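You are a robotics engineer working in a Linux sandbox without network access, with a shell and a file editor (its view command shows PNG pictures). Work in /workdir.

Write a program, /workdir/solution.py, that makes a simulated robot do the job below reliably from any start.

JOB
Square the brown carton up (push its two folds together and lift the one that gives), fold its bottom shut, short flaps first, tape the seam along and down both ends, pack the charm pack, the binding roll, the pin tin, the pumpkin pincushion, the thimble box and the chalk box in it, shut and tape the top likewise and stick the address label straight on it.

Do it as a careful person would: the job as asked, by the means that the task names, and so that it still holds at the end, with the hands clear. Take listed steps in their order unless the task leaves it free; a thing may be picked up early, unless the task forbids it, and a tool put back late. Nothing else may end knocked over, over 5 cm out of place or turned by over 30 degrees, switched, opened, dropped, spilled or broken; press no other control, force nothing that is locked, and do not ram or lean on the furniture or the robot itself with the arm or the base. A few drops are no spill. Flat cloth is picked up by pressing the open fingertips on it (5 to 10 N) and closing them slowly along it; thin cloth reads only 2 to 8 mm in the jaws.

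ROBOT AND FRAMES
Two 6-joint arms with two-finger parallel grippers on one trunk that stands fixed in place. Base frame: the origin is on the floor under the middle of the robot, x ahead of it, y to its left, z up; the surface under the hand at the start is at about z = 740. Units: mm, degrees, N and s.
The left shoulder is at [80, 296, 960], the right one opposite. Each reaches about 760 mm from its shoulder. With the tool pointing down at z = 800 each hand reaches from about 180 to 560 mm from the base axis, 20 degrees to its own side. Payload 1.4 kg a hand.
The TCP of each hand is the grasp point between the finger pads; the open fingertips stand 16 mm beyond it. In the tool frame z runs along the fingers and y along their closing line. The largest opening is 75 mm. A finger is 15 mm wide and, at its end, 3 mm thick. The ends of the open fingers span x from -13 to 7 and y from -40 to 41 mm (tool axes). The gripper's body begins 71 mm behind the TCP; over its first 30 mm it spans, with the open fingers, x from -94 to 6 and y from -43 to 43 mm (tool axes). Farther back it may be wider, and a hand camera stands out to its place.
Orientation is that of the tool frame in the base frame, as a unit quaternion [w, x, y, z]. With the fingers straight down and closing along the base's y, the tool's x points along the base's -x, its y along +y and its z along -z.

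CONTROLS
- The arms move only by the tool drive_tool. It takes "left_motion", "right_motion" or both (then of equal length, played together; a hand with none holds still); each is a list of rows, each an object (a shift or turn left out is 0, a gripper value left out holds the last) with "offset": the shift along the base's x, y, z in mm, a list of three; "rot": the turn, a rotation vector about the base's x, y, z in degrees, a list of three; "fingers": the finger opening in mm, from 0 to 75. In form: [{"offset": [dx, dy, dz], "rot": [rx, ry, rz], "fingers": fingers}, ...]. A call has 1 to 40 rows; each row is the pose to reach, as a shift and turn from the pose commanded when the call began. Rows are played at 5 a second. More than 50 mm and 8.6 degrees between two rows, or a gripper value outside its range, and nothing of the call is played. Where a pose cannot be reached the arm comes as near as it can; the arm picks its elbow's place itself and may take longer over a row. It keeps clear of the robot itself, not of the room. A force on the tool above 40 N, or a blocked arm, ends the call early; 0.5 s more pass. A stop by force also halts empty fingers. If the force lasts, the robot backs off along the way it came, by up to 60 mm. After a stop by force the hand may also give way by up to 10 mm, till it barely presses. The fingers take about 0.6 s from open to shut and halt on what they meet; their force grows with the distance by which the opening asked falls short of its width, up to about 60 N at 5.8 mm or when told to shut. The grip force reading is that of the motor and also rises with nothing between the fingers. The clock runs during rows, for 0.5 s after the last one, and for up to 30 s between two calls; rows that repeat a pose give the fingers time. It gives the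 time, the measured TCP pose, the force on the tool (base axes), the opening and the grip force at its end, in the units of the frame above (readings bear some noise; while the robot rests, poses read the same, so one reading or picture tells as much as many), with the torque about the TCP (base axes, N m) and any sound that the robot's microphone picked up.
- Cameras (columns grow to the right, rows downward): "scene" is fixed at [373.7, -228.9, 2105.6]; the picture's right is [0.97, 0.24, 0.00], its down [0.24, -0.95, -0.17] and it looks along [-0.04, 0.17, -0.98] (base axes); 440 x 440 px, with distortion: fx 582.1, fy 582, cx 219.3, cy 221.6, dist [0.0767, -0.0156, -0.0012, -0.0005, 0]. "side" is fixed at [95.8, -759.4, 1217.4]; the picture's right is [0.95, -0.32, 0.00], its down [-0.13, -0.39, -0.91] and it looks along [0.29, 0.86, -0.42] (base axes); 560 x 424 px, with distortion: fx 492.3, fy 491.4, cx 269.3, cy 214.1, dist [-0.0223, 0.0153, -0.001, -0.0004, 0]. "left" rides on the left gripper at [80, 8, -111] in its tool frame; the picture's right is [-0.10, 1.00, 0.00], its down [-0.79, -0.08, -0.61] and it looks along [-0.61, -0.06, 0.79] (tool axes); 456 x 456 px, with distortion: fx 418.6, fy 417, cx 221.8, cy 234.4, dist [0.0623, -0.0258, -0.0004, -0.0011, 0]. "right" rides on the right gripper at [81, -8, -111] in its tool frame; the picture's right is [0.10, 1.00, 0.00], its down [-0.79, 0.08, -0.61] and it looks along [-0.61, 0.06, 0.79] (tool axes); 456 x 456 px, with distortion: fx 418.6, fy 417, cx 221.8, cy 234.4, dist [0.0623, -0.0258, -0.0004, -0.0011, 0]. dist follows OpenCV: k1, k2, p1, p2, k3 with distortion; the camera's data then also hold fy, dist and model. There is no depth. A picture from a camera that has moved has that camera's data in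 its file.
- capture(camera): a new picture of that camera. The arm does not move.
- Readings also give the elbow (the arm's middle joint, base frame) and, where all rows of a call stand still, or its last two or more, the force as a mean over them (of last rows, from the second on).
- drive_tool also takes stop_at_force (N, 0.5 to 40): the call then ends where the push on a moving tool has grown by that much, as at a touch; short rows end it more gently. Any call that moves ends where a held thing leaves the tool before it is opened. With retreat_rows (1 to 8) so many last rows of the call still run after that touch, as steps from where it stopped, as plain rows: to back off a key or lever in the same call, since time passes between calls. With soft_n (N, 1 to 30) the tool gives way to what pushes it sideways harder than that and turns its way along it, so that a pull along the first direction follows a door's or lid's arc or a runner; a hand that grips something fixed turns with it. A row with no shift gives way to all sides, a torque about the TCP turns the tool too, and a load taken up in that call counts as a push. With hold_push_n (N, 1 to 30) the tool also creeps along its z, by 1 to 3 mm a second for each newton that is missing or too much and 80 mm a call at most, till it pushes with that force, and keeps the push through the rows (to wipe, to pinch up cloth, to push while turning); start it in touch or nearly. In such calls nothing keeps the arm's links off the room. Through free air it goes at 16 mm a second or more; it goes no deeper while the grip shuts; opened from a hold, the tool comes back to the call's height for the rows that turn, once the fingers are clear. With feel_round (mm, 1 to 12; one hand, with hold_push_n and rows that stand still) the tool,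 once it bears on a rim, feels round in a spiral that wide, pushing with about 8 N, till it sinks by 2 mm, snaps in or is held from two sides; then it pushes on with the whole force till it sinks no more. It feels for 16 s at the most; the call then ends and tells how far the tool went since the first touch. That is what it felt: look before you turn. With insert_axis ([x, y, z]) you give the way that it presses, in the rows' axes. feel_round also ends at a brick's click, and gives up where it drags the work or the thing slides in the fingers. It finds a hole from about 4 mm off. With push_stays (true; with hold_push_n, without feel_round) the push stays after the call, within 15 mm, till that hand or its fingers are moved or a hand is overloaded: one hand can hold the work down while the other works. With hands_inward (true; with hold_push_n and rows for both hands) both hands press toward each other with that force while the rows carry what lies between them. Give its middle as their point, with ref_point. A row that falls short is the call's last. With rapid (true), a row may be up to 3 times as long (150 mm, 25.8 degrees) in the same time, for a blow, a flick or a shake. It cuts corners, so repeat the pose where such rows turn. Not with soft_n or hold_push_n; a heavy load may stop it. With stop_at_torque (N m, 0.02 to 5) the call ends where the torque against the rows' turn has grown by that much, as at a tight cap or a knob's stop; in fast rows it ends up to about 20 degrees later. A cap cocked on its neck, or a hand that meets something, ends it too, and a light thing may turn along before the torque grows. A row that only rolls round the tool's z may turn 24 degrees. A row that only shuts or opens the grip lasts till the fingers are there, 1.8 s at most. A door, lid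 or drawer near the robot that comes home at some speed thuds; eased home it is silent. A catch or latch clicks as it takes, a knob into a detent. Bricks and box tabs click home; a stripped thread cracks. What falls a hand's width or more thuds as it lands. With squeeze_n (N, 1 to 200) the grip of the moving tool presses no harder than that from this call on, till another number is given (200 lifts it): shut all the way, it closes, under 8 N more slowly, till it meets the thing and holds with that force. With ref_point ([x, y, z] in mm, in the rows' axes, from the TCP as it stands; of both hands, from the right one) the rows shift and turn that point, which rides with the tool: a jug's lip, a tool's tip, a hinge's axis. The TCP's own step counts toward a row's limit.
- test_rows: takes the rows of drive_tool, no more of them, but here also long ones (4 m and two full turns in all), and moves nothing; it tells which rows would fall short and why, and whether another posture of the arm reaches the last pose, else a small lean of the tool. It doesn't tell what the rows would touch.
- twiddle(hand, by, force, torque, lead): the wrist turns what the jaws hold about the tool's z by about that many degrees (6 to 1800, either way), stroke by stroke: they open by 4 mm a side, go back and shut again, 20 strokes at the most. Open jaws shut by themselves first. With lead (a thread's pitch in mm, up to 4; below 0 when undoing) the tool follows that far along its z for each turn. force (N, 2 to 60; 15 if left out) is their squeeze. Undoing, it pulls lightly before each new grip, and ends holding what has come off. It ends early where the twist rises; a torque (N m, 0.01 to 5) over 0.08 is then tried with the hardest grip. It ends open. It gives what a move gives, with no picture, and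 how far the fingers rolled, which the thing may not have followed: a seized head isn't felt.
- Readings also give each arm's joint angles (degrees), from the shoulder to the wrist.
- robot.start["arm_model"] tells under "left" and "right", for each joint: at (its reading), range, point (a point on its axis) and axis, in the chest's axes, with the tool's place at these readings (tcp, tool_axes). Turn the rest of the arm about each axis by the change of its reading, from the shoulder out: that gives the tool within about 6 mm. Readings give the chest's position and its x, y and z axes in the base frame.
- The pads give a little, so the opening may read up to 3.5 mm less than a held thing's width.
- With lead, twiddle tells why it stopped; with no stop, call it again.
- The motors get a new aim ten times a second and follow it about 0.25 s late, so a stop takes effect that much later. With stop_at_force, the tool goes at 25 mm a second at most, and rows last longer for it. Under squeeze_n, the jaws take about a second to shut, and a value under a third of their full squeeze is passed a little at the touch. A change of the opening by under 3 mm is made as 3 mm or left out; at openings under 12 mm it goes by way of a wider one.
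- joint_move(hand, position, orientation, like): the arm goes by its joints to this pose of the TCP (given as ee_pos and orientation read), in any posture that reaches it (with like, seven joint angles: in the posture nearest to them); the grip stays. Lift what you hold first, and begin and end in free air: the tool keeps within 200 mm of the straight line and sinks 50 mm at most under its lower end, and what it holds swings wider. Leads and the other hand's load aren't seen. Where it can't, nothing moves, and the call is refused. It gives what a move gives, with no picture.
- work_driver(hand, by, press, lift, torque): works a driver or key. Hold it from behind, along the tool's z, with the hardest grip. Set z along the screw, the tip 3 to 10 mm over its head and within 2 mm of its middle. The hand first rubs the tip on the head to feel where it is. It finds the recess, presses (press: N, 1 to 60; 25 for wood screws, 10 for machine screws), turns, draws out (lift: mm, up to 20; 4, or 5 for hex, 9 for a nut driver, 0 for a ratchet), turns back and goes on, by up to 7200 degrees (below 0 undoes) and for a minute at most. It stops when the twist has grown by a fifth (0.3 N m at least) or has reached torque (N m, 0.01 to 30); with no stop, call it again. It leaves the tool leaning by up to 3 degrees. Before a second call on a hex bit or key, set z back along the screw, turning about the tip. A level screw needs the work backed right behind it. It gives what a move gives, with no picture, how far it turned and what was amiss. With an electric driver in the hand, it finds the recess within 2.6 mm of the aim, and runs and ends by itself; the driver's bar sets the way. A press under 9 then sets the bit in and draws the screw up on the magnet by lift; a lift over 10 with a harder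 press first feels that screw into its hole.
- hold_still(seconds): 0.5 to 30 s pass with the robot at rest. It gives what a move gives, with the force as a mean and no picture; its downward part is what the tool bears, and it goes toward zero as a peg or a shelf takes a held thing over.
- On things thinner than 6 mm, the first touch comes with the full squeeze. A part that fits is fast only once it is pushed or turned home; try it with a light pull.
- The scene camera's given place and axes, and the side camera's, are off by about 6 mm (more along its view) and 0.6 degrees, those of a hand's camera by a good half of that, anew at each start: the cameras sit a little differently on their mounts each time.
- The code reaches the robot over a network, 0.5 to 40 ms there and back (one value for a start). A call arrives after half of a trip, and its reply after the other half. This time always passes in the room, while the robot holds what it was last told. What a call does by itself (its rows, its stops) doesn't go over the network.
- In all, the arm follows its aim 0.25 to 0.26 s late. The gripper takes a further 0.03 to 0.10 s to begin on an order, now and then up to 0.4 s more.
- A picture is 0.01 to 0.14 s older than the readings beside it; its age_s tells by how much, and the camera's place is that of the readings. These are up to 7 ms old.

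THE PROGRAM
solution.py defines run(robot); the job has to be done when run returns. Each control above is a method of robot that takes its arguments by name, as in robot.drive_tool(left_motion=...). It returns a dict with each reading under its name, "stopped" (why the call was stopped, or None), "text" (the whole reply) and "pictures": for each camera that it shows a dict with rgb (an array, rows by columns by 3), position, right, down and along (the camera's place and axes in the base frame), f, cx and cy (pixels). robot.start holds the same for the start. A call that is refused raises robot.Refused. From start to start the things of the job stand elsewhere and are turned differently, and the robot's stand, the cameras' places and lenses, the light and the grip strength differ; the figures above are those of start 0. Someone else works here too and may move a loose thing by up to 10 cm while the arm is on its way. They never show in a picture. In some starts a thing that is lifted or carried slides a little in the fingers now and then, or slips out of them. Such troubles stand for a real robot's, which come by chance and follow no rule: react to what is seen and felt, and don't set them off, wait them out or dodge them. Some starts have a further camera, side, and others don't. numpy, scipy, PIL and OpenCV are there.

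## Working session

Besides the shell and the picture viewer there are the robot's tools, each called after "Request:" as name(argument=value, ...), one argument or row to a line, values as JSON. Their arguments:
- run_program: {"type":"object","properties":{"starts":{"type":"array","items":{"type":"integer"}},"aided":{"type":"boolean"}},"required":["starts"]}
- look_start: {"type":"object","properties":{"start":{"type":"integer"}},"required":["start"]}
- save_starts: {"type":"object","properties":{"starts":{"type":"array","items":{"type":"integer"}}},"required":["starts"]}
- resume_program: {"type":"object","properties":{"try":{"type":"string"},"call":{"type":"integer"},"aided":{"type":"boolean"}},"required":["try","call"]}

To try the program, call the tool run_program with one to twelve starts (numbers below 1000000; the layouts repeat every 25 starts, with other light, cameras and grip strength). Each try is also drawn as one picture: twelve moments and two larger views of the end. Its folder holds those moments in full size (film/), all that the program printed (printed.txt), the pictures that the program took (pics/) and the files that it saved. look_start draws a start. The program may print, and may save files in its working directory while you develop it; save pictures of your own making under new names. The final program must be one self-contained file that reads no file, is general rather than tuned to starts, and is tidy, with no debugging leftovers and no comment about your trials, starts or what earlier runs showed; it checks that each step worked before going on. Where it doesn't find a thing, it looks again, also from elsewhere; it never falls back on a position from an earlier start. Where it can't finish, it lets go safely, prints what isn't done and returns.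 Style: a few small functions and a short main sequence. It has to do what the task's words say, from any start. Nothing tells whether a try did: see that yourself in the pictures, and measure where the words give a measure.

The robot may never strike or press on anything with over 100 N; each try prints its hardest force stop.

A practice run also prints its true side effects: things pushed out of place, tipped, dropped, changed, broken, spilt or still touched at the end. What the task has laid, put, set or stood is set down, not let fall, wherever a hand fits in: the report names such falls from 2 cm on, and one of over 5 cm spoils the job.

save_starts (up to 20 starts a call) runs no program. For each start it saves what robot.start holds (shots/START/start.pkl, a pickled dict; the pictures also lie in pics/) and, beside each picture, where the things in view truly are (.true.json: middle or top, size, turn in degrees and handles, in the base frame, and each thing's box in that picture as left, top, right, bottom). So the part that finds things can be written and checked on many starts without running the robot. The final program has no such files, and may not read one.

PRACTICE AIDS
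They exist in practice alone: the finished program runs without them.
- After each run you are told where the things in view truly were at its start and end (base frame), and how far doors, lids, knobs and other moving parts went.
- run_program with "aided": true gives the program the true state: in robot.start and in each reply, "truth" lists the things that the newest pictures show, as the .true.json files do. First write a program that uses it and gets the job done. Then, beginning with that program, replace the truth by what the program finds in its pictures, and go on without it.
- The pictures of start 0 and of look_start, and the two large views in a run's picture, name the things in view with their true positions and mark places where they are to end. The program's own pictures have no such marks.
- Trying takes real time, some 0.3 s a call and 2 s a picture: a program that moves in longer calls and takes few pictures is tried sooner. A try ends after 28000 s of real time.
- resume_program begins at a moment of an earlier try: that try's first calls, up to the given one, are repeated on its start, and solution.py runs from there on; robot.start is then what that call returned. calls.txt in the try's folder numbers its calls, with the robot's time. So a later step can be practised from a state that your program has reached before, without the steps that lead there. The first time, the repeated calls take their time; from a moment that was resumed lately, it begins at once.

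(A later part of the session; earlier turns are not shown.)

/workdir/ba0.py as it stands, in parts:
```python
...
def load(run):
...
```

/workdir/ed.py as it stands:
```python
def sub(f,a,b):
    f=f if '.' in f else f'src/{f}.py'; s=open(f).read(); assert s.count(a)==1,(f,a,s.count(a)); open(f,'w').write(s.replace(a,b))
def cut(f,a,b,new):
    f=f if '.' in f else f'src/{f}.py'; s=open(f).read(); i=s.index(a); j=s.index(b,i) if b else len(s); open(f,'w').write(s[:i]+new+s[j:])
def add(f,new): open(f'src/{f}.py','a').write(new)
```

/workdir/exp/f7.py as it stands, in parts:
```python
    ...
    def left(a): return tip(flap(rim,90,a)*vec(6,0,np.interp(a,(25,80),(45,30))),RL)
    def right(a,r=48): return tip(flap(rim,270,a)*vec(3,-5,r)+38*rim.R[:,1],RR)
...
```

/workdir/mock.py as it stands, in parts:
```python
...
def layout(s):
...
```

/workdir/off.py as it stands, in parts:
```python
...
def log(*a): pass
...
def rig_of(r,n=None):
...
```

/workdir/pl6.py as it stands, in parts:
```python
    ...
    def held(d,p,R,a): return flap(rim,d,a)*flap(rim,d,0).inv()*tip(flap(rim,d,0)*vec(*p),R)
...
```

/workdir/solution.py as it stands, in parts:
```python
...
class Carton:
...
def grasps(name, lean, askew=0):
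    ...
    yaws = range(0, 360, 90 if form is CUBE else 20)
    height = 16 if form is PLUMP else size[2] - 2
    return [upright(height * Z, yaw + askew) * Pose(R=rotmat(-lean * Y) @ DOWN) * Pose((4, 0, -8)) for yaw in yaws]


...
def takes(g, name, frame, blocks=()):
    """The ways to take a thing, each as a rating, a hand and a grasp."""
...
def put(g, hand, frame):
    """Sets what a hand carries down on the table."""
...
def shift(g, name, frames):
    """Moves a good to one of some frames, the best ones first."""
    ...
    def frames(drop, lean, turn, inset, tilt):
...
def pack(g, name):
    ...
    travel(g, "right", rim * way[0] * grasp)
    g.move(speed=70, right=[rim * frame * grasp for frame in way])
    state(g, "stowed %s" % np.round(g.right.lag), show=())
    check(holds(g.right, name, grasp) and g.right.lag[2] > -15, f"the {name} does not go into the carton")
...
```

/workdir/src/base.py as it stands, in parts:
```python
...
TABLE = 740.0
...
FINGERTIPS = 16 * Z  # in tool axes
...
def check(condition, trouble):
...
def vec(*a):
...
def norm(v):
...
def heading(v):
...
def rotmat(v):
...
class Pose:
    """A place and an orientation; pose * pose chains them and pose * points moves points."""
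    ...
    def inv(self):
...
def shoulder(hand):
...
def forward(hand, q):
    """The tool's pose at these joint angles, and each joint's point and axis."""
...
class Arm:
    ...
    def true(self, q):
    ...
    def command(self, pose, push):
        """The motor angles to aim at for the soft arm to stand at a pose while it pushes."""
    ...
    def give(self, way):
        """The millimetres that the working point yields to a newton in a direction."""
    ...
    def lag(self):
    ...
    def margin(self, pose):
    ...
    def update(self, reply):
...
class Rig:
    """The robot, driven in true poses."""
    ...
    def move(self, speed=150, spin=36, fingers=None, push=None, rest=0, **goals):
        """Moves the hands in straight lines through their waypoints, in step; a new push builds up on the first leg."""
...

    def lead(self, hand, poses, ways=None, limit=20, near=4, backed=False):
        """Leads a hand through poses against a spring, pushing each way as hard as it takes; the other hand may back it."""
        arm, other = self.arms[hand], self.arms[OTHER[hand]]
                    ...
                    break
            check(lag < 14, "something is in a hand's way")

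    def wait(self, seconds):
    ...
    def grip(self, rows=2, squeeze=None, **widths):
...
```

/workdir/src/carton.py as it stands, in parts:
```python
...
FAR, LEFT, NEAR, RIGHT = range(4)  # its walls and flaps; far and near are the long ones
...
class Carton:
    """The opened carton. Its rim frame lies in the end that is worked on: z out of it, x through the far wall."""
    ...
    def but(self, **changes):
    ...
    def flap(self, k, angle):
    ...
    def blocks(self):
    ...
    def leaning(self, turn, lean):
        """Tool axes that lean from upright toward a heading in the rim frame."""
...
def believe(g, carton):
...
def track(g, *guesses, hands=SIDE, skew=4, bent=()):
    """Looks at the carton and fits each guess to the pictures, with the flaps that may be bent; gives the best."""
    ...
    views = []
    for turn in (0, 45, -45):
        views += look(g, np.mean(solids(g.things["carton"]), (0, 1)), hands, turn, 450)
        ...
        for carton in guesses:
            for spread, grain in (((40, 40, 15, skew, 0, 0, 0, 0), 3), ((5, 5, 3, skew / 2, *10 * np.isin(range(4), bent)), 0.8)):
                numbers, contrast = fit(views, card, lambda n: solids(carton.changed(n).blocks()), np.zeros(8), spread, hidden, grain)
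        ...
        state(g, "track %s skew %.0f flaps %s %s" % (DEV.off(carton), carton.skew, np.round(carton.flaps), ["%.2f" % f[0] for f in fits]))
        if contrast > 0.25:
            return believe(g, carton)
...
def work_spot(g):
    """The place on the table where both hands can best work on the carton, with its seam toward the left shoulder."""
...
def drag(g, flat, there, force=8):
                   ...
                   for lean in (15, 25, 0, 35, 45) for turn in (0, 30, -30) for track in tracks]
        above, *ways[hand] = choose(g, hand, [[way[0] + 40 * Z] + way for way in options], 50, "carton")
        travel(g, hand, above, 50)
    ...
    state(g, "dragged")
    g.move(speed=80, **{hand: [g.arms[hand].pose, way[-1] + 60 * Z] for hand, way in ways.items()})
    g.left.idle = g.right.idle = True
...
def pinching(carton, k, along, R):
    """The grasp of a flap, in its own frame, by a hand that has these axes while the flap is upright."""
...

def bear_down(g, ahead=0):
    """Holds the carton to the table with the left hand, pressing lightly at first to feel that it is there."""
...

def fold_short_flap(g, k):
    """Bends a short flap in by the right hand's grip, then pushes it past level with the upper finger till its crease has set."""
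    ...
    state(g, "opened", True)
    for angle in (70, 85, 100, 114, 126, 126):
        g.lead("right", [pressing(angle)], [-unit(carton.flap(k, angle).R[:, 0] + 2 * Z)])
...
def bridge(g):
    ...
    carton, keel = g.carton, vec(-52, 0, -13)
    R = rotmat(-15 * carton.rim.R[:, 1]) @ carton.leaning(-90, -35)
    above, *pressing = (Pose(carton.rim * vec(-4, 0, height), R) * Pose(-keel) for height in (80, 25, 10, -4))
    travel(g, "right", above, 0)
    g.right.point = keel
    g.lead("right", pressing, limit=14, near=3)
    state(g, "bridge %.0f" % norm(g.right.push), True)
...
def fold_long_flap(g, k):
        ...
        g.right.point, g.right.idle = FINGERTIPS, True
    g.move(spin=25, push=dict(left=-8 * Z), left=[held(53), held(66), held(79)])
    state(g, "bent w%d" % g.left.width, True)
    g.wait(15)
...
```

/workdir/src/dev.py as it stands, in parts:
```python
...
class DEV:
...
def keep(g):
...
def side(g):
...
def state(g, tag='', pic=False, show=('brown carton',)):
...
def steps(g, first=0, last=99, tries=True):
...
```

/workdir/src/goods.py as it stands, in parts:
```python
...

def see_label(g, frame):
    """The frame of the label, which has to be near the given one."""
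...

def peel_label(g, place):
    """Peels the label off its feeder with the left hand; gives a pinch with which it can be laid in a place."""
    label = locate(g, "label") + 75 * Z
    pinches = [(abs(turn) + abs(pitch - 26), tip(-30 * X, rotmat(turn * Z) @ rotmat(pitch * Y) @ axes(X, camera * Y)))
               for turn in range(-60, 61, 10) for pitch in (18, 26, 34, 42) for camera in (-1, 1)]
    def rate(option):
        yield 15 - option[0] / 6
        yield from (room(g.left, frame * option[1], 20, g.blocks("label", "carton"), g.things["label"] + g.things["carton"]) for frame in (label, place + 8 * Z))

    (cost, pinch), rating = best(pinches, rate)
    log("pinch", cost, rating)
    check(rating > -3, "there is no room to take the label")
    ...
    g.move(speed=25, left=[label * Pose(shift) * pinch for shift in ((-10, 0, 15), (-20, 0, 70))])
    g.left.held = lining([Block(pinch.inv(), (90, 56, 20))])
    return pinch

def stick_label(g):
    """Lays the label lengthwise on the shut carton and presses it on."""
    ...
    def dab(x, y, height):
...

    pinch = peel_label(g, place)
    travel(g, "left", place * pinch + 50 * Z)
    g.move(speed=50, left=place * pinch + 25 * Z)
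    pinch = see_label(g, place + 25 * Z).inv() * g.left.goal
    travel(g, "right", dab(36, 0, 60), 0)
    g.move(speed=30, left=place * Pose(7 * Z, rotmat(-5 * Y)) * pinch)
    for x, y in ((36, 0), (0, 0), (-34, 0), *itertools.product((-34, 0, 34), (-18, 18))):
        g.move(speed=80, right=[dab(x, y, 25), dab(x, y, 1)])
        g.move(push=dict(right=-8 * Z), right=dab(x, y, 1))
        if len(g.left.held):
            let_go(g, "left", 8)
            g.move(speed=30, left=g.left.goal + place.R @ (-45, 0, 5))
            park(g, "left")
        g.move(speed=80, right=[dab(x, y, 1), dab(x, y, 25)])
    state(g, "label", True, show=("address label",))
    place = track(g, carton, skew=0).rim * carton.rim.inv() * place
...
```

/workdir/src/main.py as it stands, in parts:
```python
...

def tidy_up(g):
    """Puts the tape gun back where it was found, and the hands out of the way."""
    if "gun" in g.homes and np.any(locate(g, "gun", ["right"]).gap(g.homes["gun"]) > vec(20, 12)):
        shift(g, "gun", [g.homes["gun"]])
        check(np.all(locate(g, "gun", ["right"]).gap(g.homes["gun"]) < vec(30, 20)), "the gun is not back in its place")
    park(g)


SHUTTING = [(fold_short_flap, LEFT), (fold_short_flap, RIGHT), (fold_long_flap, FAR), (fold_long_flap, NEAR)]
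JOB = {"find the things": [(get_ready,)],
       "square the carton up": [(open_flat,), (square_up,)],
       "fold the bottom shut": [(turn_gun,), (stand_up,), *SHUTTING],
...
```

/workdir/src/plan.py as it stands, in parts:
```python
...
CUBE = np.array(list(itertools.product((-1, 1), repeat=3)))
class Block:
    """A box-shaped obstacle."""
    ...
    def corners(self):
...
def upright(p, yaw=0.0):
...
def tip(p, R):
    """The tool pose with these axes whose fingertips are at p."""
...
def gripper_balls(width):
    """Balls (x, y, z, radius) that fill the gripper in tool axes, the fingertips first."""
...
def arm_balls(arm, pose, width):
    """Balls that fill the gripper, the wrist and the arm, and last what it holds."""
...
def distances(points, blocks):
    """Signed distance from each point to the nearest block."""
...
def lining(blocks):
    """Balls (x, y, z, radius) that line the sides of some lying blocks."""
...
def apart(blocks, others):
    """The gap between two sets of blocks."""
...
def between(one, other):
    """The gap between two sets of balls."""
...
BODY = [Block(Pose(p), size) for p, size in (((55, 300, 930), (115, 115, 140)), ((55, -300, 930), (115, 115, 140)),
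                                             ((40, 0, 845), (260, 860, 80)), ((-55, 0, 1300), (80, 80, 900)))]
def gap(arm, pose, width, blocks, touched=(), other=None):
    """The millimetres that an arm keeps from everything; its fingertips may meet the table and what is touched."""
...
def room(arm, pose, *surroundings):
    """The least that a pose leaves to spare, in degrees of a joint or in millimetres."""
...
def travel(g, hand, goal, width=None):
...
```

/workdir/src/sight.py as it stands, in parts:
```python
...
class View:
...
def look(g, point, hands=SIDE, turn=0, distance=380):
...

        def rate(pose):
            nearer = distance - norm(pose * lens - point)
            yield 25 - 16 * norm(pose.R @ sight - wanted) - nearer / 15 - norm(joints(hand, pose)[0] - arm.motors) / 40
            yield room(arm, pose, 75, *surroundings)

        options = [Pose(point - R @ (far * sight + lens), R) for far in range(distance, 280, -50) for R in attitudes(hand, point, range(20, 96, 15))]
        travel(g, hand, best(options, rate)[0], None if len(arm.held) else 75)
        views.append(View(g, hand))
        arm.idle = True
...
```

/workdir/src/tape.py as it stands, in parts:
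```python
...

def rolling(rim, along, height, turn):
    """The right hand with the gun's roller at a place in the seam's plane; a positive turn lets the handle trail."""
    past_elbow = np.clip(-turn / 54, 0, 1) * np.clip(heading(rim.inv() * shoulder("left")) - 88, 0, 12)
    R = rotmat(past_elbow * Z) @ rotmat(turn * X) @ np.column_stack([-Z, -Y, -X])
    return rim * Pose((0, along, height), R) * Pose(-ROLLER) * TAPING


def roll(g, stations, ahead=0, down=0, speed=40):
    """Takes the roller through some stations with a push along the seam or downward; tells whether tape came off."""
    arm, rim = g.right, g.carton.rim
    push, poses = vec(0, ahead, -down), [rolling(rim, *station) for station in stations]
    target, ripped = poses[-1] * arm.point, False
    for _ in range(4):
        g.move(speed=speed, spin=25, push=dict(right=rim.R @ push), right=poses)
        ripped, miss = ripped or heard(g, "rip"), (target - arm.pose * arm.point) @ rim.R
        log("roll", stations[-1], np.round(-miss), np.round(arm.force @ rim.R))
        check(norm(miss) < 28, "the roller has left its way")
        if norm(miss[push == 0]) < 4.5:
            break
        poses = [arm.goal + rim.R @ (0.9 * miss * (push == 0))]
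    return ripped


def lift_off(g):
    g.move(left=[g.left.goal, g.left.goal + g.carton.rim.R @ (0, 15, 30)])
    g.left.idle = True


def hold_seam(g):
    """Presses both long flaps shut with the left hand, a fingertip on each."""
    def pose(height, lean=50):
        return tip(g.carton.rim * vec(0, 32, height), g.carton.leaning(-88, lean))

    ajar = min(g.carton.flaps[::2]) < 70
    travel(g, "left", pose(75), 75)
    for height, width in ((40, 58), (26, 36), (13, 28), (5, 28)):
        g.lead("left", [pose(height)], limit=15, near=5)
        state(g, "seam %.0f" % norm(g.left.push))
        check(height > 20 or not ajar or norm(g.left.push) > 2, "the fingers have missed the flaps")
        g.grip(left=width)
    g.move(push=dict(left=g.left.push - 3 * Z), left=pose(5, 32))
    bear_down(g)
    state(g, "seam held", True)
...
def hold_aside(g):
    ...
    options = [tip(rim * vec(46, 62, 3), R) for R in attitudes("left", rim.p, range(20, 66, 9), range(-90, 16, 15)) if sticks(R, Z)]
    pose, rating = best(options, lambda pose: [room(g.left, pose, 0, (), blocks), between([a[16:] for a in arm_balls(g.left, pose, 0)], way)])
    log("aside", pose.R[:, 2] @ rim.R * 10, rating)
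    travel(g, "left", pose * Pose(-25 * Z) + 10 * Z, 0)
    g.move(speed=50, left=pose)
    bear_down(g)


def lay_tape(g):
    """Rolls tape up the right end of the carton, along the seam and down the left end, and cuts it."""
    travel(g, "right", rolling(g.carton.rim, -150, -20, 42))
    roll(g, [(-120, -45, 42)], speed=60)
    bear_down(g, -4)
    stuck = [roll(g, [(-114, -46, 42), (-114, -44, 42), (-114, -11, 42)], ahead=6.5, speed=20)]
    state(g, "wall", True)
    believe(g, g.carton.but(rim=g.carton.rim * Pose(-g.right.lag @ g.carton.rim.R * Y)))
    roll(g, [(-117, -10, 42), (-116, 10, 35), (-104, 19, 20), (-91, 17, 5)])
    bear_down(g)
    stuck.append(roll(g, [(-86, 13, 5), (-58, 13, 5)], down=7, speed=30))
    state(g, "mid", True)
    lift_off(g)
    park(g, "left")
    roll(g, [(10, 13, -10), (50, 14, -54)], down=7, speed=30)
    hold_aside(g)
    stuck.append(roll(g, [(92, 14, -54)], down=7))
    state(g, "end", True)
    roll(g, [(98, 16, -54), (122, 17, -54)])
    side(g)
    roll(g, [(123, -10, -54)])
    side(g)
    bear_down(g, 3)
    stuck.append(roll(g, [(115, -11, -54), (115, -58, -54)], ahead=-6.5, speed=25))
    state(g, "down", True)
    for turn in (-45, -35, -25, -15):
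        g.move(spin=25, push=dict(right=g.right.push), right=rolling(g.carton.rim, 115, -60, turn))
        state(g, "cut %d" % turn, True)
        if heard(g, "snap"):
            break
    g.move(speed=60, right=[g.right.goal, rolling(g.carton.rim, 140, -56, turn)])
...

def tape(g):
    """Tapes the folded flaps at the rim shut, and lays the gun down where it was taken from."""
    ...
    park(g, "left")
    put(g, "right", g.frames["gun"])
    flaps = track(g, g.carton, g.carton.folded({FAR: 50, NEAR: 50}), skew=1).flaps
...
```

```bash
cd /workdir && cat > /tmp/a.py <<'E'
exec(open('/workdir/off.py').read())
import multiprocessing
g=rig_of('087_3',458); g.left.errors[:]=0; g.right.errors[:]=0
def hold(a):
    (x,y),h,pt,turn,lean=a
    p=vec(x,y,TABLE); rim=upright(p+h*Z,heading(shoulder('left')-p)-94); c=Carton(rim,0,(90,)*4,90*(h<150)); blocks=c.blocks()
    way = [arm_balls(g.right, rolling(rim, *station), 22) for station in ((50, 14, -54), (85,14,-54),(115, 14, -54), (113, -55, -54), (120, -55, -35))]
    way = [np.concatenate(column) for column in zip(*way)]
    pose=tip(rim*vec(*pt,3),c.leaning(turn,lean))
    return '%3d/%3d'%(g.left.margin(pose), between(arm_balls(g.left, pose, 0), way))
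S=[(400,-190),(446,-190),(480,-215),(480,-150)]
for pt,turn,lean in [(p,t,l) for p in ((55,72),(58,85),(50,80)) for t,l in ((-110,38),(-130,38),(-150,38))]: print(pt,turn,lean,*map(hold,[(s,h,pt,turn,lean) for h in(172,104) for s in S]))
E
python3 /tmp/a.py; python3 - <<'E'
from ed import *
cut('goods','def see_label(g, frame):','def peel_label(g, place):','''def see_label(g, frame, droop=0):
    """How the label lies in its plane, which is about that of a frame, or hangs down from the pinched end by an angle."""
    def shape(numbers):
        hanging = Pose(-30 * X, rotmat((droop + numbers[3]) * Y)) * Pose(30 * X)
        return [frame * hanging * upright((*numbers[:2], 0), numbers[2]) * part(CUBE, 0, (90, 56, 0.4))]

    numbers, contrast = fit(look(g, frame.p, ["right"]), WHITE, shape, np.zeros(4), (12, 12, 10, droop / 4))
    state(g, "label %s %.2f" % (numbers, contrast), show=("address label",))
    check(contrast > 0.25, "the label is not over the carton")
    return upright((*numbers[:2], 0), numbers[2])


''')
sub('goods','''    pinches = [(abs(turn) + abs(pitch - 26), tip(''','''    pinches = [(turn, pitch, tip(''')
sub('goods','''        yield 15 - option[0] / 6
        yield from (room(g.left, frame * option[1], 20,''','''        turn, pitch, pinch = option
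        yield 15 - (abs(turn) + abs(pitch - 26)) / 6
        yield from (room(g.left, frame * pinch, 20,''')
sub('goods','(cost, pinch), rating','(_, pitch, pinch), rating')
sub('goods','log("pinch", cost,','log("pinch", _, pitch,')
cut('goods','    g.left.held = lining([Block(pinch.inv()','def stick_label','''    g.left.held = vec((0, 0, 45, 30), (0, 0, 75, 30))
    travel(g, "left", place * pinch + 75 * Z)
    g.left.held = np.zeros((0, 4))
    return see_label(g, place + 75 * Z, pitch + 4).inv() * pinch


''')
sub('goods','"""Peels the label off its feeder with the left hand; gives a pinch with which it can be laid in a place."""','"""Peels the label off its feeder with the left hand and holds it over its place; gives the pinch, in its frame."""')
s=open('src/goods.py').read()
a=s.index('    pinch = peel_label(g, place)')
s=s[:a]+'''    pinch = peel_label(g, place)
    g.move(speed=50, left=place * Pose(7 * Z, rotmat(-5 * Y)) * pinch)
    travel(g, "right", dab(36, 0, 45), 0)
    for x, y in ((36, 0), (0, 0), (-34, 0), *itertools.product((-34, 0, 34), (-18, 18))):
        g.move(speed=80, right=[dab(x, y, 20), dab(x, y, 1)])
        g.move(push=dict(right=-8 * Z), right=dab(x, y, 1))
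        if not g.left.idle:
            state(g, "dab", True, show=("address label",))
            g.grip(left=8)
            g.move(speed=30, left=g.left.goal + place.R @ (-45, 0, 5))
            park(g, "left")
        g.move(speed=80, right=[dab(x, y, 1), dab(x, y, 20)])
    far, askew = see_label(g, track(g, carton, skew=0).rim * carton.rim.inv() * place).gap(Pose())
    check(far < 25 and askew < 6, "the label does not lie straight on the carton")
'''
open('src/goods.py','w').write(s)
E
cat > exp/x2.py <<'E'

def run(robot):
    g = Rig(robot)
    try:
        globals().update(ARMS=True)
        steps(g, 23, 24, tries=False)
        log('DONE', DEV.n)
        rim = g.carton.rim
        z = vec(-5.2, -6.5, -5.6)
        def test(p, fs):
            travel(g, 'left', p + 40 * Z, 0)
            for f in fs:
                g.move(speed=60, left=p); g.move(push=dict(left=-f * Z), left=p); g.wait(4)
                h = (g.left.pose * FINGERTIPS)[2]
                g.move(speed=40, left=[p, p + 18 * Z]); log('LIFT', f, h, g.left.lag[2], g.left.force[2])
                if g.left.lag[2] > 6: return True
        test(tip(rim * vec(50, 80, 3), g.carton.leaning(-120, 36)), (17, 21, 25)) or test(tip(rim * vec(46, 62, 3), rim.R @ np.array(RREL)), (10, 12, 14, 16, 18))
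        p = g.left.goal + -18 * Z
        g.move(left=p); g.grip(left=30); g.move(speed=40, left=p + 18 * Z); log('OPENED', g.left.lag[2], g.left.force[2])
    except Failed as e: log('FAILED', e); side(g)
    log('END', DEV.n); keep(g)
E
python3 -c "
exec(open('/workdir/off.py').read())
g=rig_of('090_3',876); R=g.carton.rim.R.T@g.left.goal.R; open('exp/x2.py','a').write('RREL=%r\n'%R.tolist()); print(R[2]*10)
g=rig_of('088_3',466); print((g.carton.rim.R.T@g.left.goal.R)[2]*10)"
./mk exp/x2.py @091_3:938
```

```text
(55, 72) -110 38  19/-17  13/-17  -1/-17  15/-17  24/-17  18/-17   8/-17  20/-17
(55, 72) -130 38  11/-15   2/-15 -23/-15   5/-15  17/-15  10/-15  -8/-15  13/-15
(55, 72) -150 38  -8/-12 -28/ -9 -64/ -9 -21/ -9   4/ -9  -8/ -9 -44/ -9  -6/-11
(58, 85) -110 38  21/-13  15/-13   4/-13  17/-13  26/-13  21/-13  11/-13  22/-13
(58, 85) -130 38  14/-11   6/-11 -13/-11   9/-11  19/-11  13/-11   0/-11  15/-11
(58, 85) -150 38  -1/ -7 -18/ -7 -54/ -7 -11/ -7   8/ -7  -3/ -7 -34/ -7   1/ -7
(50, 80) -110 38  20/-22  15/-22   3/-22  17/-22  25/-22  20/-22  11/-22  22/-22
(50, 80) -130 38  13/-19   6/-19 -15/-19   8/-19  19/-19  13/-19  -1/-19  15/-19
(50, 80) -150 38  -2/-14 -19/-14 -55/-14 -12/-14   8/-14  -4/-14 -35/-14   0/-14
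[-2.8 -7.8 -5.6]
[-4.8 -6.8 -5.6]
runs/091_start3
```

Request:
resume_program(
  try="091_start3",
  call=938,
  aided=true,
)

```text
start 3: the program ran to its end; ended at 2278 s after 130 calls; force stops 0; side effects: order carton front top is still touched; charm pack was let fall 2 cm into its place; picture: runs/092_start3/film.png
truly, at the start (base frame, mm): brown carton middle [498.0, -175.0, 742.0], turned -90.0 degrees; charm pack middle [384.0, 23.0, 752.0], turned -13.0 degrees; brown carton inside top [453.0, -175.0, 813.0], turned -90.0 degrees; binding roll middle [478.0, 148.0, 759.0], turned -145.0 degrees; pin tin middle [574.0, -16.0, 750.0], turned -160.0 degrees; pumpkin pincushion middle [458.0, -25.0, 756.0], turned -83.0 degrees; thimble box middle [363.0, 166.0, 756.0], turned 77.0 degrees; chalk box middle [592.0, 70.0, 750.0], turned 57.0 degrees; address label middle [681.0, 55.0, 815.0], turned -90.0 degrees; brown carton front bottom flap middle [412.0, -175.0, 742.0], turned to 0.0 degrees (shut 90.0, open 0.0); brown carton left bottom flap middle [416.0, -145.0, 748.0], turned to 0.0 degrees (shut 90.0, open 0.0); brown carton back bottom flap middle [412.0, -315.0, 751.0], turned to 0.0 degrees (shut 90.0, open 0.0); brown carton right bottom flap middle [415.0, -345.0, 744.0], turned to -0.0 degrees (shut 90.0, open 0.0); brown carton left wall middle [498.0, -145.0, 748.0], turned to 2.0 degrees (shut 90.0, open 0.0); brown carton back wall middle [498.0, -315.0, 751.0], turned to 178.0 degrees (shut 90.0, open 0.0); brown carton right wall middle [498.0, -345.0, 744.0], turned to 2.0 degrees (shut 90.0, open 0.0)
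truly, at the end (base frame, mm): brown carton middle [524.0, -110.0, 792.0], turned -52.0 degrees; address label middle [417.0, -147.0, 845.0], turned -141.0 degrees; brown carton left top flap middle [427.0, -102.0, 839.0], turned to 89.9 degrees (shut 90.0, open 0.0); brown carton front top flap middle [496.0, -132.0, 843.0], turned to 90.2 degrees (shut 90.0, open 0.0); brown carton left wall middle [404.0, -74.0, 792.0], turned to 89.8 degrees (shut 90.0, open 0.0); brown carton back top flap middle [439.0, -176.0, 843.0], turned to 90.1 degrees (shut 90.0, open 0.0); brown carton front bottom flap middle [496.0, -132.0, 742.0], turned to 90.0 degrees (shut 90.0, open 0.0); brown carton right top flap middle [508.0, -206.0, 839.0], turned to 89.9 degrees (shut 90.0, open 0.0); brown carton back wall middle [411.0, -198.0, 792.0], turned to 90.2 degrees (shut 90.0, open 0.0); brown carton back bottom flap middle [439.0, -176.0, 742.0], turned to 90.0 degrees (shut 90.0, open 0.0); brown carton right wall middle [530.0, -234.0, 792.0], turned to 89.8 degrees (shut 90.0, open 0.0); label feeder middle [719.0, 55.0, 777.0], turned -90.0 degrees; red tape gun middle [534.0, -516.0, 769.0], turned 11.0 degrees; carton leaflet middle [837.0, -255.0, 873.0], turned -90.0 degrees; swift arm middle [518.0, -693.0, 748.0], turned 0.0 degrees
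truly, parts that move: brown carton front bottom flap turns from 90 (shut) to 0 (open) degrees: 0 at the start, 0 to 90 on the way, 90 at the end; brown carton left bottom flap turns from 90 (shut) to 0 (open) degrees: 0 at the start, 0 to 0 on the way, 0 at the end; brown carton back bottom flap turns from 90 (shut) to 0 (open) degrees: 0 at the start, 0 to 90 on the way, 90 at the end; brown carton right bottom flap turns from 90 (shut) to 0 (open) degrees: -0 at the start, -0 to -0 on the way, -0 at the end; brown carton left wall turns from 90 (shut) to 0 (open) degrees: 2 at the start, 2 to 89.8 on the way, 89.8 at the end; brown carton back wall turns from 90 (shut) to 0 (open) degrees: 178 at the start, 90.2 to 178 on the way, 90.2 at the end; brown carton right wall turns from 90 (shut) to 0 (open) degrees: 2 at the start, 2 to 89.8 on the way, 89.8 at the end; brown carton left top flap turns from 90 (shut) to 0 (open) degrees: 90 at the start, 89.9 to 90 on the way, 89.9 at the end
```

```bash
cd /workdir; ./lg
```

```text
== runs/092_start3/
#945 track [458 -159 793] yaw 39 err [-6.3 0.9 1 ] -0.3 skew -0 flaps [90 90 90 90] ['0.56'] l [364 44 995] e[-1 1 0] F[-1 1 0] w75 | r [263 -270 993] e[-1 -2 -1] F[0 -1 0] w75 carton[521 -115 792] y-51 t90 BB=90 BT=90 B
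label [672.6 57 -0 ] 0.82 0.53
pinch 0 26 15.0
#964 label [-2 1.1 0.1 -1.9] 0.57 l [389 -126 924] e[1 0 3] F[0 0 0] w0 | r [281 -298 1047] e[0 -2 1] F[0 -1 0] w75 label[412 -147 905] y-140 t32
#970 dab l [389 -128 853] e[0 0 3] F[0 -1 0] w0 | r [429 -179 848] e[0 -2 1] F[1 1 8] w0 label[415 -154 850] y-141 t0 LT=89
#1006 track [458 -160 793] yaw 39 err [-6.7 0.3 0.8] -0.3 skew -0 flaps [90 90 90 90] ['0.56'] l [365 43 996] e[1 1 1] F[-1 0 0] w75 | r [316 -274 1031] e[1 0 1] F[0 0 0] w75 carton[520 -115 793] y-51 t90 RT=89
#1010 label [3 -0.8 0.2 0 ] 0.79 l [365 43 996] e[1 1 1] F[0 0 0] w75 | r [303 -245 1029] e[1 -1 1] F[0 0 -1] w75 label[414 -153 845] y-141 t0
gun [515.1 -521.2 40.2] 0.62 0.40
shift gun r [527 -510] 11.9
gun [516.5 -520.6 39.7] 0.56 0.40
shift gun r [527 -510] 11.9
#1023 took gun r [473 -582 760] e[0 -3 5] F[0 0 2] w22 carton[520 -115 793] y-51 t90
gun [531.5 -514.1 11.8] 0.68 0.38
DONE 1034
LIFT 17 850.0 5.0 -1.1
LIFT 21 848.5 4.9 -0.6
LIFT 25 845.0 4.8 -1.7
LIFT 10 850.0 4.0 -0.1
LIFT 12 850.1 4.6 -0.2
LIFT 14 850.6 5.4 0.5
LIFT 16 850.3 13.7 -2.7
OPENED 4.2 -0.6
END 1068
```

```bash
cd /workdir
python3 - <<'E'
from ed import *
cut('carton','def bear_down(g, ahead=0):','def fold_short_flap','')
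cut('tape','def roll(g, stations','def hold_seam','''def roll(g, stations, ahead=0, down=0, speed=40):
    """Takes the roller through some stations with a push, which the left hand backs along the seam; tells whether tape came off."""
    arm, rim = g.right, g.carton.rim
    push, poses = vec(0, ahead, -down), [rolling(rim, *station) for station in stations]
    pushes = dict(right=rim.R @ push, left=g.left.push * Z - 0.7 * ahead * rim.R[:, 1])
    target, ripped = poses[-1] * arm.point, False
    for _ in range(4):
        g.move(speed=speed, spin=25, push=pushes, right=poses, left=g.left.goal)
        ripped, miss = ripped or heard(g, "rip"), (target - arm.pose * arm.point) @ rim.R
        log("roll", stations[-1], np.round(-miss), np.round(arm.force @ rim.R))
        check(norm(miss) < 28, "the roller has left its way")
        if norm(miss[push == 0]) < 4.5:
            break
        poses = [arm.goal + rim.R @ (0.9 * miss * (push == 0))]
    return ripped


def bear_down(g, force):
    """Holds the carton to the table with the left hand, pressing lightly at first to feel that it is there."""
    for push in (max(6, -g.left.push[2]), force):
        g.move(push=dict(left=-push * Z), left=g.left.goal)
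        check(norm(g.left.lag) < 16, "the left hand finds no hold on the carton")


def lift_off(g):
    """Takes the left hand off the carton, parting the fingers first so that their tips come free of the card."""
    g.move(left=g.left.goal)
    g.grip(left=36)
    g.move(left=g.left.goal + g.carton.rim.R @ (0, 15, 45))
    park(g, "left")


''')
sub('tape','''pose(5, 32))
    bear_down(g)''','''pose(5, 32))
    bear_down(g, 17)''')
sub('tape','''left=pose)
    bear_down(g)''','''left=pose)
    bear_down(g, 12)''')
sub('tape','(113, -55, -54), (120, -55, -35)','(113, -45, -54), (120, -45, -35)')
cut('tape','def lay_tape(g):','def tape(g):','''def lay_tape(g):
    """Rolls tape up the right end of the carton, along the seam and down the left end, and cuts it; tells whether all of it stuck."""
    travel(g, "right", rolling(g.carton.rim, -150, -20, 42))
    roll(g, [(-120, -42, 42)], speed=60)
    stuck = [roll(g, [(-114, -43, 42), (-114, -41, 42), (-114, -11, 42)], ahead=6.5, speed=20)]
    state(g, "wall", True)
    believe(g, g.carton.but(rim=g.carton.rim * Pose(-g.right.lag @ g.carton.rim.R * Y)))
    roll(g, [(-117, -10, 42), (-116, 10, 35), (-104, 19, 20), (-91, 17, 5)])
    stuck.append(roll(g, [(-86, 13, 5), (-58, 13, 5)], down=7, speed=30))
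    state(g, "mid", True)
    lift_off(g)
    roll(g, [(10, 13, -10), (50, 14, -54)], down=7, speed=30)
    hold_aside(g)
    stuck.append(roll(g, [(92, 14, -54)], down=7))
    state(g, "end", True)
    roll(g, [(98, 16, -54), (122, 17, -54)])
    roll(g, [(123, -10, -54)])
    stuck.append(roll(g, [(115, -10, -54), (115, -12, -54), (115, -43, -54)], ahead=-6.5, speed=20))
    state(g, "down", True)
    for turn in (-45, -35, -25, -15):
        g.move(spin=25, push=dict(right=g.right.push), right=rolling(g.carton.rim, 115, -44, turn))
        if heard(g, "snap"):
            break
    roll(g, [(117, -44, turn), (140, -44, turn)])
    state(g, "taped %s" % stuck, True)
    lift_off(g)
    return all(stuck)


''')
sub('tape','''    park(g, "left")
    put(g, "right", g.frames["gun"])''','''    put(g, "right", g.frames["gun"])''')
sub('base','ways=None, limit=20, near=4, backed=False','ways=None, near=4')
cut('base','        """Leads a hand through poses','            check(lag < 14','''        """Leads a hand through poses against a spring, pushing each way as hard as it takes."""
        arm = self.arms[hand]
        force = norm(arm.push)
        for pose, way in zip(poses, ways or itertools.repeat(-Z)):
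            for _ in range(6):
                self.move(speed=60, push={hand: force * way}, **{hand: pose})
                lag = arm.lag @ way
                force = np.clip(force + 1.5 * lag / (arm.give(way) + 0.3), 0, 14)
                if abs(lag) < near:
                    break
''')
sub('carton',', limit=14, near=3',', near=3'); sub('tape',', limit=15, near=5',', near=5')
sub('carton','(70, 85, 100, 114, 126, 126)','(70, 85, 100, 112, 123)')
sub('carton','for turn in (0, 45, -45):','for turn, wide, least in ((0, 40, 0.38), (45, 80, 0.3), (-45, 60, 0.25)):')
sub('carton','((40, 40, 15, skew,','((wide, wide, wide / 3, skew,')
sub('carton','if contrast > 0.25:','if contrast > least:')
sub('goods','16 if form is PLUMP else size[2] - 2','16 if form is PLUMP else size[2]')
sub('goods','''right=[rim * frame * grasp for frame in way])
''','''right=[rim * frame * grasp + -4 * Z for frame in way])
''')
E
./mk; time python3 dry.py 'steps(g,1,tries=False)' 2>&1 | tail -30
```

```text
7 FAILED the right hand cannot get to [ 634. -395.  945.] in steps>tape>lay_tape>travel TIGHT fold_long_flap:14 lbody 1
11 FAILED the right hand cannot get to [ 613. -444.  945.] in steps>tape>lay_tape>travel TIGHT fold_long_flap:11 lbody 0
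19 FAILED the right hand cannot get to [ 635. -391.  945.] in steps>tape>lay_tape>travel TIGHT fold_long_flap:14 lbody -0
22 FAILED the right hand cannot get to [ 435. -157. 1011.] in steps>fold_long_flap>bridge>travel stand r 30 -20 -1 15
low: 0: TIGHT fold_long_flap:11 lbody -13 | 1: TIGHT drag:13 rbody -29 | 2: TIGHT lift_off:4 lJ -9 | 3: TIGHT lift_off:4 lJ -9 | 4: TIGHT lift_off:4 lJ -9 | 5: TIGHT lift_off:4 lJ -9 | 6: shift pumpk r [364 228] -11 | 8: TIGHT lift_off:4 lJ -9 | 9: TIGHT lift_off:4 lJ -9 | 10: TIGHT lift_off:4 lJ -9 | 12: TIGHT lift_off:4 lJ -9 | 13: TIGHT lift_off:4 lJ -5 | 14: TIGHT lift_off:4 lJ -9 | 15: TIGHT lift_off:4 lJ -9 | 16: TIGHT lift_off:4 lJ -9 | 17: TIGHT lift_off:4 lJ -9 | 18: TIGHT lift_off:4 lJ -9 | 20: TIGHT lift_off:4 lJ -9 | 21: TIGHT lift_off:4 lJ -9 | 23: TIGHT lift_off:4 lJ -9 | 24: TIGHT lift_off:4 lJ -9 | 
max s/calls/pics/cpu [1710  685  127   76]
real	7m30.721s
user	14m44.749s
sys	0m1.675s
```

```bash
cd /workdir; cat dry_extra.py; cat > /tmp/a.py <<'E'
exec(open('/workdir/mock.py').read())
D=pickle.load(open('v/layouts.pkl','rb'))
for s in range(25):
    g,F,m=layout(s); sp=work_spot(g); print(s,sp.p[:2].astype(int),'%.0f'%heading(sp.R[:,0]),'edge',np.int32(D[s]['edge']),'gun',F['gun'].p[:2].astype(int),'feeder',F['label'].p[:2].astype(int),end=' | ' if s%2==0 else '\n')
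E
python3 /tmp/a.py
```

```text
_track=track
def track(g,*guesses,**k): return _track(g,guesses[0],**k)

_play=Rig.play
def play(g,tracks,*a,**k):
    import inspect
    who='>'.join([f.function+(':%d'%(f.lineno-f.frame.f_code.co_firstlineno) if f.function not in('travel','layout','survey') else '') for f in inspect.stack(0) if f.function not in('play','move','grip','lead','steps','roll','bear_down')][:1])
    if who not in('travel','layout','survey'):
        n=len(next(iter(tracks.values()))); worst={}
        for i in sorted({*range(0,n,3),n-1}):
            P={h:(tracks[h][i] if h in tracks else (m.goal,m.push)) for h,m in g.arms.items()}
            C={h:forward(h,g.arms[h].command(*P[h]))[0] for h in SIDE}
            B={h:[x[:len(x)-len(g.arms[h].held)] for x in arm_balls(g.arms[h],C[h],g.arms[h].width)] for h in SIDE}
            for key,v in [('arms',between(*B.values()))]+[(h[0]+'J',g.arms[h].margin(P[h][0])) for h in tracks]+[(h[0]+'body',(distances(B[h][0][:56],BODY)-B[h][1][:56]).min()) for h in tracks]:
                worst[key]=min(worst.get(key,99),v)
        for key,v in worst.items():
            if v<2: log('TIGHT',who,key,float(v))
    return _play(g,tracks,*a,**k)
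Rig.play=play
def standing(g,s,foot=0,flaps=(0,0,0,0),jog=0):
    g.homes=dict(g.frames); g.spot=work_spot(g); r=np.random.default_rng(s)
    for n in in_way(g,work_space(g)): del g.things[n]
    c=Carton(g.spot,foot=foot,flaps=flaps); believe(g,c.but(rim=g.spot*upright((*r.uniform(-jog,jog,2),c.height),r.uniform(-jog,jog)/4)))
0 [ 436 -152] 36 edge [154 354] gun [ 382 -363] feeder [531 205] | 1 [ 440 -184] 34 edge [314 338] gun [ 518 -360] feeder [625 195]
2 [ 444 -192] 34 edge [316 188] gun [ 513 -525] feeder [722  67] | 3 [ 444 -192] 34 edge [320 208] gun [ 538 -504] feeder [681  55]
4 [ 444 -192] 34 edge [218 248] gun [ 436 -465] feeder [581 105] | 5 [ 444 -192] 34 edge [214 160] gun [ 414 -572] feeder [631   7]
6 [ 444 -192] 34 edge [314 294] gun [ 552 -431] feeder [720 181] | 7 [ 452 -152] 37 edge [176 344] gun [ 380 -366] feeder [564 233]
8 [ 444 -192] 34 edge [322 292] gun [ 547 -454] feeder [702 149] | 9 [ 444 -192] 34 edge [228 200] gun [ 420 -545] feeder [596  68]
10 [ 444 -192] 34 edge [214 252] gun [ 470 -500] feeder [622 100] | 11 [ 444 -192] 34 edge [166 252] gun [ 390 -490] feeder [509 161]
12 [ 444 -192] 34 edge [218 190] gun [ 433 -517] feeder [581  55] | 13 [ 444 -184] 34 edge [264 338] gun [ 464 -388] feeder [631 205]
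14 [ 444 -192] 34 edge [224 254] gun [ 434 -458] feeder [502  63] | 15 [ 444 -192] 34 edge [274 152] gun [ 490 -583] feeder [623 -19]
16 [ 444 -192] 34 edge [318 152] gun [ 528 -560] feeder [736 -13] | 17 [ 444 -192] 34 edge [212 152] gun [ 417 -584] feeder [583  55]
18 [ 444 -192] 34 edge [224 208] gun [ 438 -536] feeder [592 107] | 19 [ 452 -148] 37 edge [170 356] gun [ 374 -351] feeder [560 246]
20 [ 444 -192] 34 edge [226 270] gun [ 439 -436] feeder [581 155] | 21 [ 444 -192] 34 edge [208 190] gun [ 450 -545] feeder [624  86]
22 [ 472 -192] 36 edge [378 180] gun [ 582 -545] feeder [655  51] | 23 [ 444 -192] 34 edge [216 290] gun [ 403 -435] feeder [586 187]
24 [ 444 -192] 34 edge [280 332] gun [ 479 -401] feeder [681 193] | 
```

View /workdir/v/a.png

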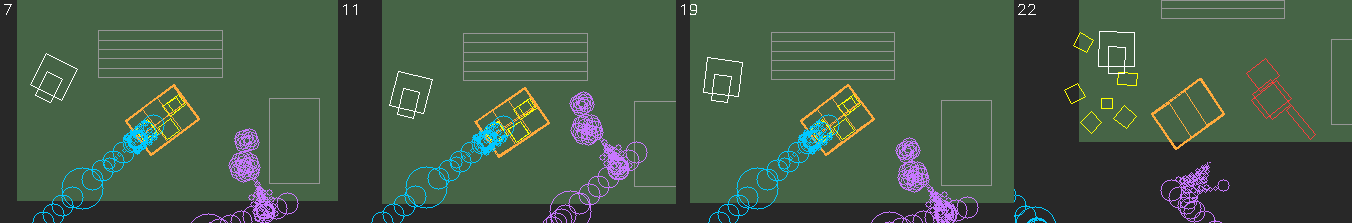

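```bash
cd /workdir && cat > /tmp/a.py <<'E'
exec(open('/workdir/off.py').read())
import json
for r,e,l in (('079_0',154,354),('079_10',214,252)):
    g=rig_of(r)
    print(r,[(np.int32(b.corners.min(0)-(e,l,TABLE))[:2].tolist(),np.int32(b.corners.max(0)-(e,l,TABLE)).tolist()) for b in g.things['clutter'] if b.half[2]>21 and b.half[:2].max()>30])
print([t for t in json.load(open(glob.glob('shots/0/**/*scene*.true.json',recursive=True)[0])) if 'leaflet' in str(t)] if glob.glob('shots/0/**/*scene*.true.json',recursive=True) else 0)
g=rig_of('079_0'); g.right.held=lining(bulk('gun',TAPING.inv()))
def rol(rim,along,height,turn,yaw): 
    R = rotmat(yaw*Z)@rotmat(turn * X) @ np.column_stack([-Z, -Y, -X])
    return rim * Pose((0, along, height), R) * Pose(-ROLLER) * TAPING
for x,y in ((436,-152),(436,-175),(420,-185),(410,-195),(444,-192)):
    p=vec(x,y,TABLE); rim=upright(p+104*Z,heading(shoulder('left')-p)-94); c=Carton(rim,foot=90)
    o=[]
    for dy in (0,-100):
      B=[Block(b.pose+vec(12 if dy else 0,dy,0),2*b.half) for b in g.things['clutter'] if b.half[2]>21]
      o.append(' '.join('%3d'%gap(g.right,rol(rim,*s,yaw),22,B) for yaw in(0,-7) for s in((-150,-20,42),(-135,-20,42),(-118,-43,42))))
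    pose=c.flap(FAR,0)*pinching(c,FAR,82,c.leaning(-90,72)); w=[]
    for a in (0,38,53,66,79):
        pose=c.flap(FAR,a)*pinching(c,FAR,82,c.leaning(-90,72)); g.left.point=pinching(c,FAR,82,c.leaning(-90,72)).inv()*(82*Y)
        B=arm_balls(g.left,forward('left',g.left.command(pose,-8*Z))[0],3); d=distances(B[0][:56],BODY)-B[1][:56]; w.append('%d@%d/%d'%(d.min(),d.argmin(),g.left.margin(pose)))
    print(x,y,int(norm(p[:2]-(60,300))),o,w)
print(len(gripper_balls(0)))
for x in (444,460,472,490):
    p=vec(x,-192,TABLE); rim=upright(p+172*Z,heading(shoulder('left')-p)-94); c=Carton(rim); g.right.errors[:]=0
    print(x,[[int(g.right.margin(Pose(c.rim * vec(-4, 0, h), rotmat(-t * c.rim.R[:, 1]) @ c.leaning(-90, -l)) * Pose(-vec(-52, 0, -13)))) for h in (80,55,25,-4)] for t,l in((15,35),(15,40),(20,35))])
E
python3 /tmp/a.py
```

```text
079_0 [([634, -238], [662, -162, 56]), ([430, -662], [458, -246, 56]), ([458, -662], [490, -246, 112]), ([490, -662], [522, -246, 168]), ([522, -662], [554, -246, 224]), ([553, -662], [698, -244, 280])]
079_10 [([444, -664], [484, -243, 56]), ([472, -664], [516, -243, 112]), ([504, -664], [548, -243, 168]), ([536, -660], [580, -243, 224]), ([568, -661], [668, -241, 280])]
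[]
436 -152 587 ['  9  17   7  13  21  18', '-11  -2  -3   3  11   6'] ['114@54/39', '48@54/24', '14@54/14', '-14@54/4', '-22@54/-6']
436 -175 605 [' 19  22  23  24  27  23', ' -4   2   0  12  17  10'] ['119@54/40', '50@54/26', '16@54/16', '-10@54/7', '-18@54/-2']
420 -185 604 [' 43  45  23  46  46  23', ' 22  25  18  32  35  23'] ['113@54/40', '45@54/26', '11@54/16', '-18@54/7', '-26@54/-2']
410 -195 606 [' 46  46  23  46  46  23', ' 35  37  23  46  46  23'] ['111@54/41', '42@53/26', '8@54/17', '-22@54/7', '-31@54/-2']
444 -192 624 [' 25  23  22  29  28  23', '  0   0  -4  15  17   5'] ['126@54/42', '55@54/29', '22@54/19', '-2@54/10', '-9@54/0']
51
444 [[2, 7, 14, 20], [-3, 2, 8, 14], [8, 13, 19, 25]]
460 [[-1, 4, 10, 16], [-7, -1, 4, 10], [4, 10, 16, 22]]
472 [[-5, 1, 7, 13], [-11, -5, 1, 7], [1, 7, 13, 19]]
490 [[-11, -4, 2, 8], [-20, -11, -4, 1], [-3, 2, 8, 14]]
```

```bash
cd /workdir && python3 - <<'E'
from ed import *
cut('tape','def rolling(','def roll(g','''def rolling(rim, along, height, turn):
    """The right hand with the gun's roller over the seam; a positive turn lets the handle trail. Either way it points a little to the near side."""
    past_elbow = np.clip(heading(rim.inv() * shoulder("left")) - 88, 0, 12)
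    R = rotmat(np.interp(turn, (-54, 0, 42), (past_elbow, 0, -5)) * Z) @ rotmat(turn * X) @ np.column_stack([-Z, -Y, -X])
    return rim * Pose((0, along, height), R) * Pose(-ROLLER) * TAPING


''')
sub('tape','-150, -20, 42','-140, -20, 42')
sub('tape','g.move(left=g.left.goal + g.carton.rim.R @ (0, 15, 45))','g.move(left=g.left.goal * Pose(-25 * Z) + 15 * Z)')
sub('tape','''    pose, rating = best(options, lambda pose: [room(g.left, pose, 0, (), blocks), between([a[16:] for a in arm_balls(g.left, pose, 0)], way)])
''','''
    def rate(pose):
        yield g.left.margin(pose * Pose(-25 * Z) + 15 * Z) + 5
        yield room(g.left, pose, 0, (), blocks)
        yield between([column[16:] for column in arm_balls(g.left, pose, 0)], way)

    pose, rating = best(options, rate)
''')
sub('tape','pose * Pose(-25 * Z) + 10 * Z, 0)','pose * Pose(-25 * Z) + 15 * Z, 0)')
cut('carton','    R = rotmat(-15 * carton.rim.R[:, 1])','    travel(g, "right", above, 0)','''    above, *pressing = (Pose(carton.rim * vec(-4, 0, height), rotmat(-15 * carton.rim.R[:, 1]) @ carton.leaning(-90, lean)) * Pose(-keel)
                        for height, lean in ((80, -24), (25, -35), (10, -35), (-4, -35)))
''')
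sub('carton','''    g.move(spin=25, push=dict(left=-8 * Z), left=[held(53), held(66), held(79)])
''','''    wrist_up = [tip(held(angle) * FINGERTIPS, rotmat(rise * carton.rim.R[:, 0]) @ held(angle).R) for angle, rise in ((53, 1), (66, 4), (79, 6))]
    g.move(spin=25, push=dict(left=-8 * Z), left=wrist_up)
''')
sub('carton','''        above, *ways[hand] = choose(g, hand, [[way[0] + 40 * Z] + way for way in options], 50, "carton")''','''        above, *ways[hand], _ = choose(g, hand, [[way[0] + 40 * Z, *way, way[-1] + 40 * Z] for way in options], 50, "carton")''')
sub('carton','way[-1] + 60 * Z] for hand','way[-1] + 40 * Z] for hand')
cut('main','def tidy_up(g):','SHUTTING =','''def tidy_up(g):
    """Puts the tape gun back where it was found, as nearly as the carton lets it, and the hands out of the way."""
    home = g.homes.get("gun")
    if home and np.any(locate(g, "gun", ["right"]).gap(home) > vec(30, 15)):
        places = [home + (x, y, 0) for x, y in itertools.product((-18, 0, 18), repeat=2)]
        shift(g, "gun", [max(places, key=lambda place: min(8, apart(bulk("gun", place), g.things["carton"])) - place.gap(home)[0] / 4)])
        check(np.all(locate(g, "gun", ["right"]).gap(home) < vec(38, 20)), "the gun is not back in its place")
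    park(g)


''')
E
./mk; time python3 dry.py 'steps(g,1,tries=False)' 0 1 7 11 19 22 2>&1 | tail -30
```

```text
low: 0: TIGHT fold_long_flap:12 lbody -11 | 1: TIGHT drag:13 rbody -29 | 7: TIGHT stick_label:17 lbody -3 | 11: TIGHT lift_off:4 lJ -9 | 19: TIGHT drag:11 rbody -5 | 22: TIGHT lift_off:4 lJ -17 | 
max s/calls/pics/cpu [1664  670  126   82]
real	2m31.817s
user	4m34.913s
sys	0m0.525s
```

```bash
cd /workdir && python3 - <<'E'
from ed import *
sub('tape','g.move(left=g.left.goal * Pose(-25 * Z) + 15 * Z)','g.move(left=g.left.goal + g.carton.rim.R @ (0, 32, 28))')
sub('tape','''        yield g.left.margin(pose * Pose(-25 * Z) + 15 * Z) + 5
''','''        yield g.left.margin(pose * Pose(-25 * Z) + 10 * Z) + 5
''')
sub('tape','pose * Pose(-25 * Z) + 15 * Z, 0)','pose * Pose(-25 * Z) + 10 * Z, 0)')
E
grep -n -A16 "def fold_long_flap" src/carton.py | cut -c1-120 | sed -n 10,17p; cat > /tmp/a.py <<'E'
exec(open('/workdir/off.py').read())
g=rig_of('079_0'); g.left.errors[:]=0
for x,y in ((436,-152),(444,-192),(472,-192),(490,-200)):
    p=vec(x,y,TABLE); rim=upright(p+104*Z,heading(shoulder('left')-p)-94); c=Carton(rim,foot=90); w=[]
    for lean,a,rise,f in ((72,79,0,8),(72,79,6,8),(72,79,9,8),(72,79,6,6),(76,79,6,8),(72,76,6,8),(72,66,4,8)):
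        P=pinching(c,FAR,82,c.leaning(-90,lean)); pose=c.flap(FAR,a)*P; g.left.point=P.inv()*(82*Y); pose=tip(pose*FINGERTIPS,rotmat(rise*rim.R[:,0])@pose.R)
        B=arm_balls(g.left,forward('left',g.left.command(pose,-f*Z))[0],3); d=distances(B[0][:56],BODY)-B[1][:56]; w.append('%d@%d%s/%d'%(d.min(),d.argmin(),np.int32(B[0][d.argmin()]),g.left.margin(pose)))
    c=Carton(rim+68*Z)
    print(x,y,*w,[int(g.left.margin(tip(c.rim*vec(0,32,5),c.leaning(-88,l))+rim.R@d)) for l in(32,38) for d in(0*Z,vec(0,32,28))])
E
python3 /tmp/a.py
```

```text
326-        g.move(speed=80, right=above)
327-        g.right.point, g.right.idle = FINGERTIPS, True
328-    wrist_up = [tip(held(angle) * FINGERTIPS, rotmat(rise * carton.rim.R[:, 0]) @ held(angle).R) for angle, rise in 
329-    g.move(spin=25, push=dict(left=-8 * Z), left=wrist_up)
330-    state(g, "bent w%d" % g.left.width, True)
331-    g.wait(15)
332-    g.move(push=dict(left=-3 * Z), left=[held(62), held(45)])
333-    leave_flap(g, "left")
436 -152 -13@54[194  75 864]/-1 -10@54[197  72 888]/9 -5@54[199  69 899]/15 -8@54[198  69 891]/9 -7@54[199  83 885]/6 -6@54[198  72 896]/12 7@54[204  75 915]/16 [10, 15, 18, 21]
444 -192 0@54[208  43 861]/5 2@54[210  39 884]/15 6@54[212  36 896]/21 4@54[212  36 889]/15 6@54[214  50 882]/13 5@54[212  39 892]/18 17@54[218  42 911]/22 [-4, 5, 9, 14]
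472 -192 17@55[220  47 907]/8 22@54[230  31 882]/18 25@54[232  28 894]/24 24@54[232  28 887]/18 25@54[233  42 880]/16 24@54[232  31 891]/21 34@54[237  34 909]/25 [-14, -3, 2, 9]
490 -200 28@55[233  38 904]/12 37@54[245  20 880]/22 39@54[247  17 892]/27 38@54[246  17 886]/22 39@54[247  31 878]/19 38@54[246  19 889]/24 47@54[252  23 907]/28 [-31, -12, -8, 3]
```

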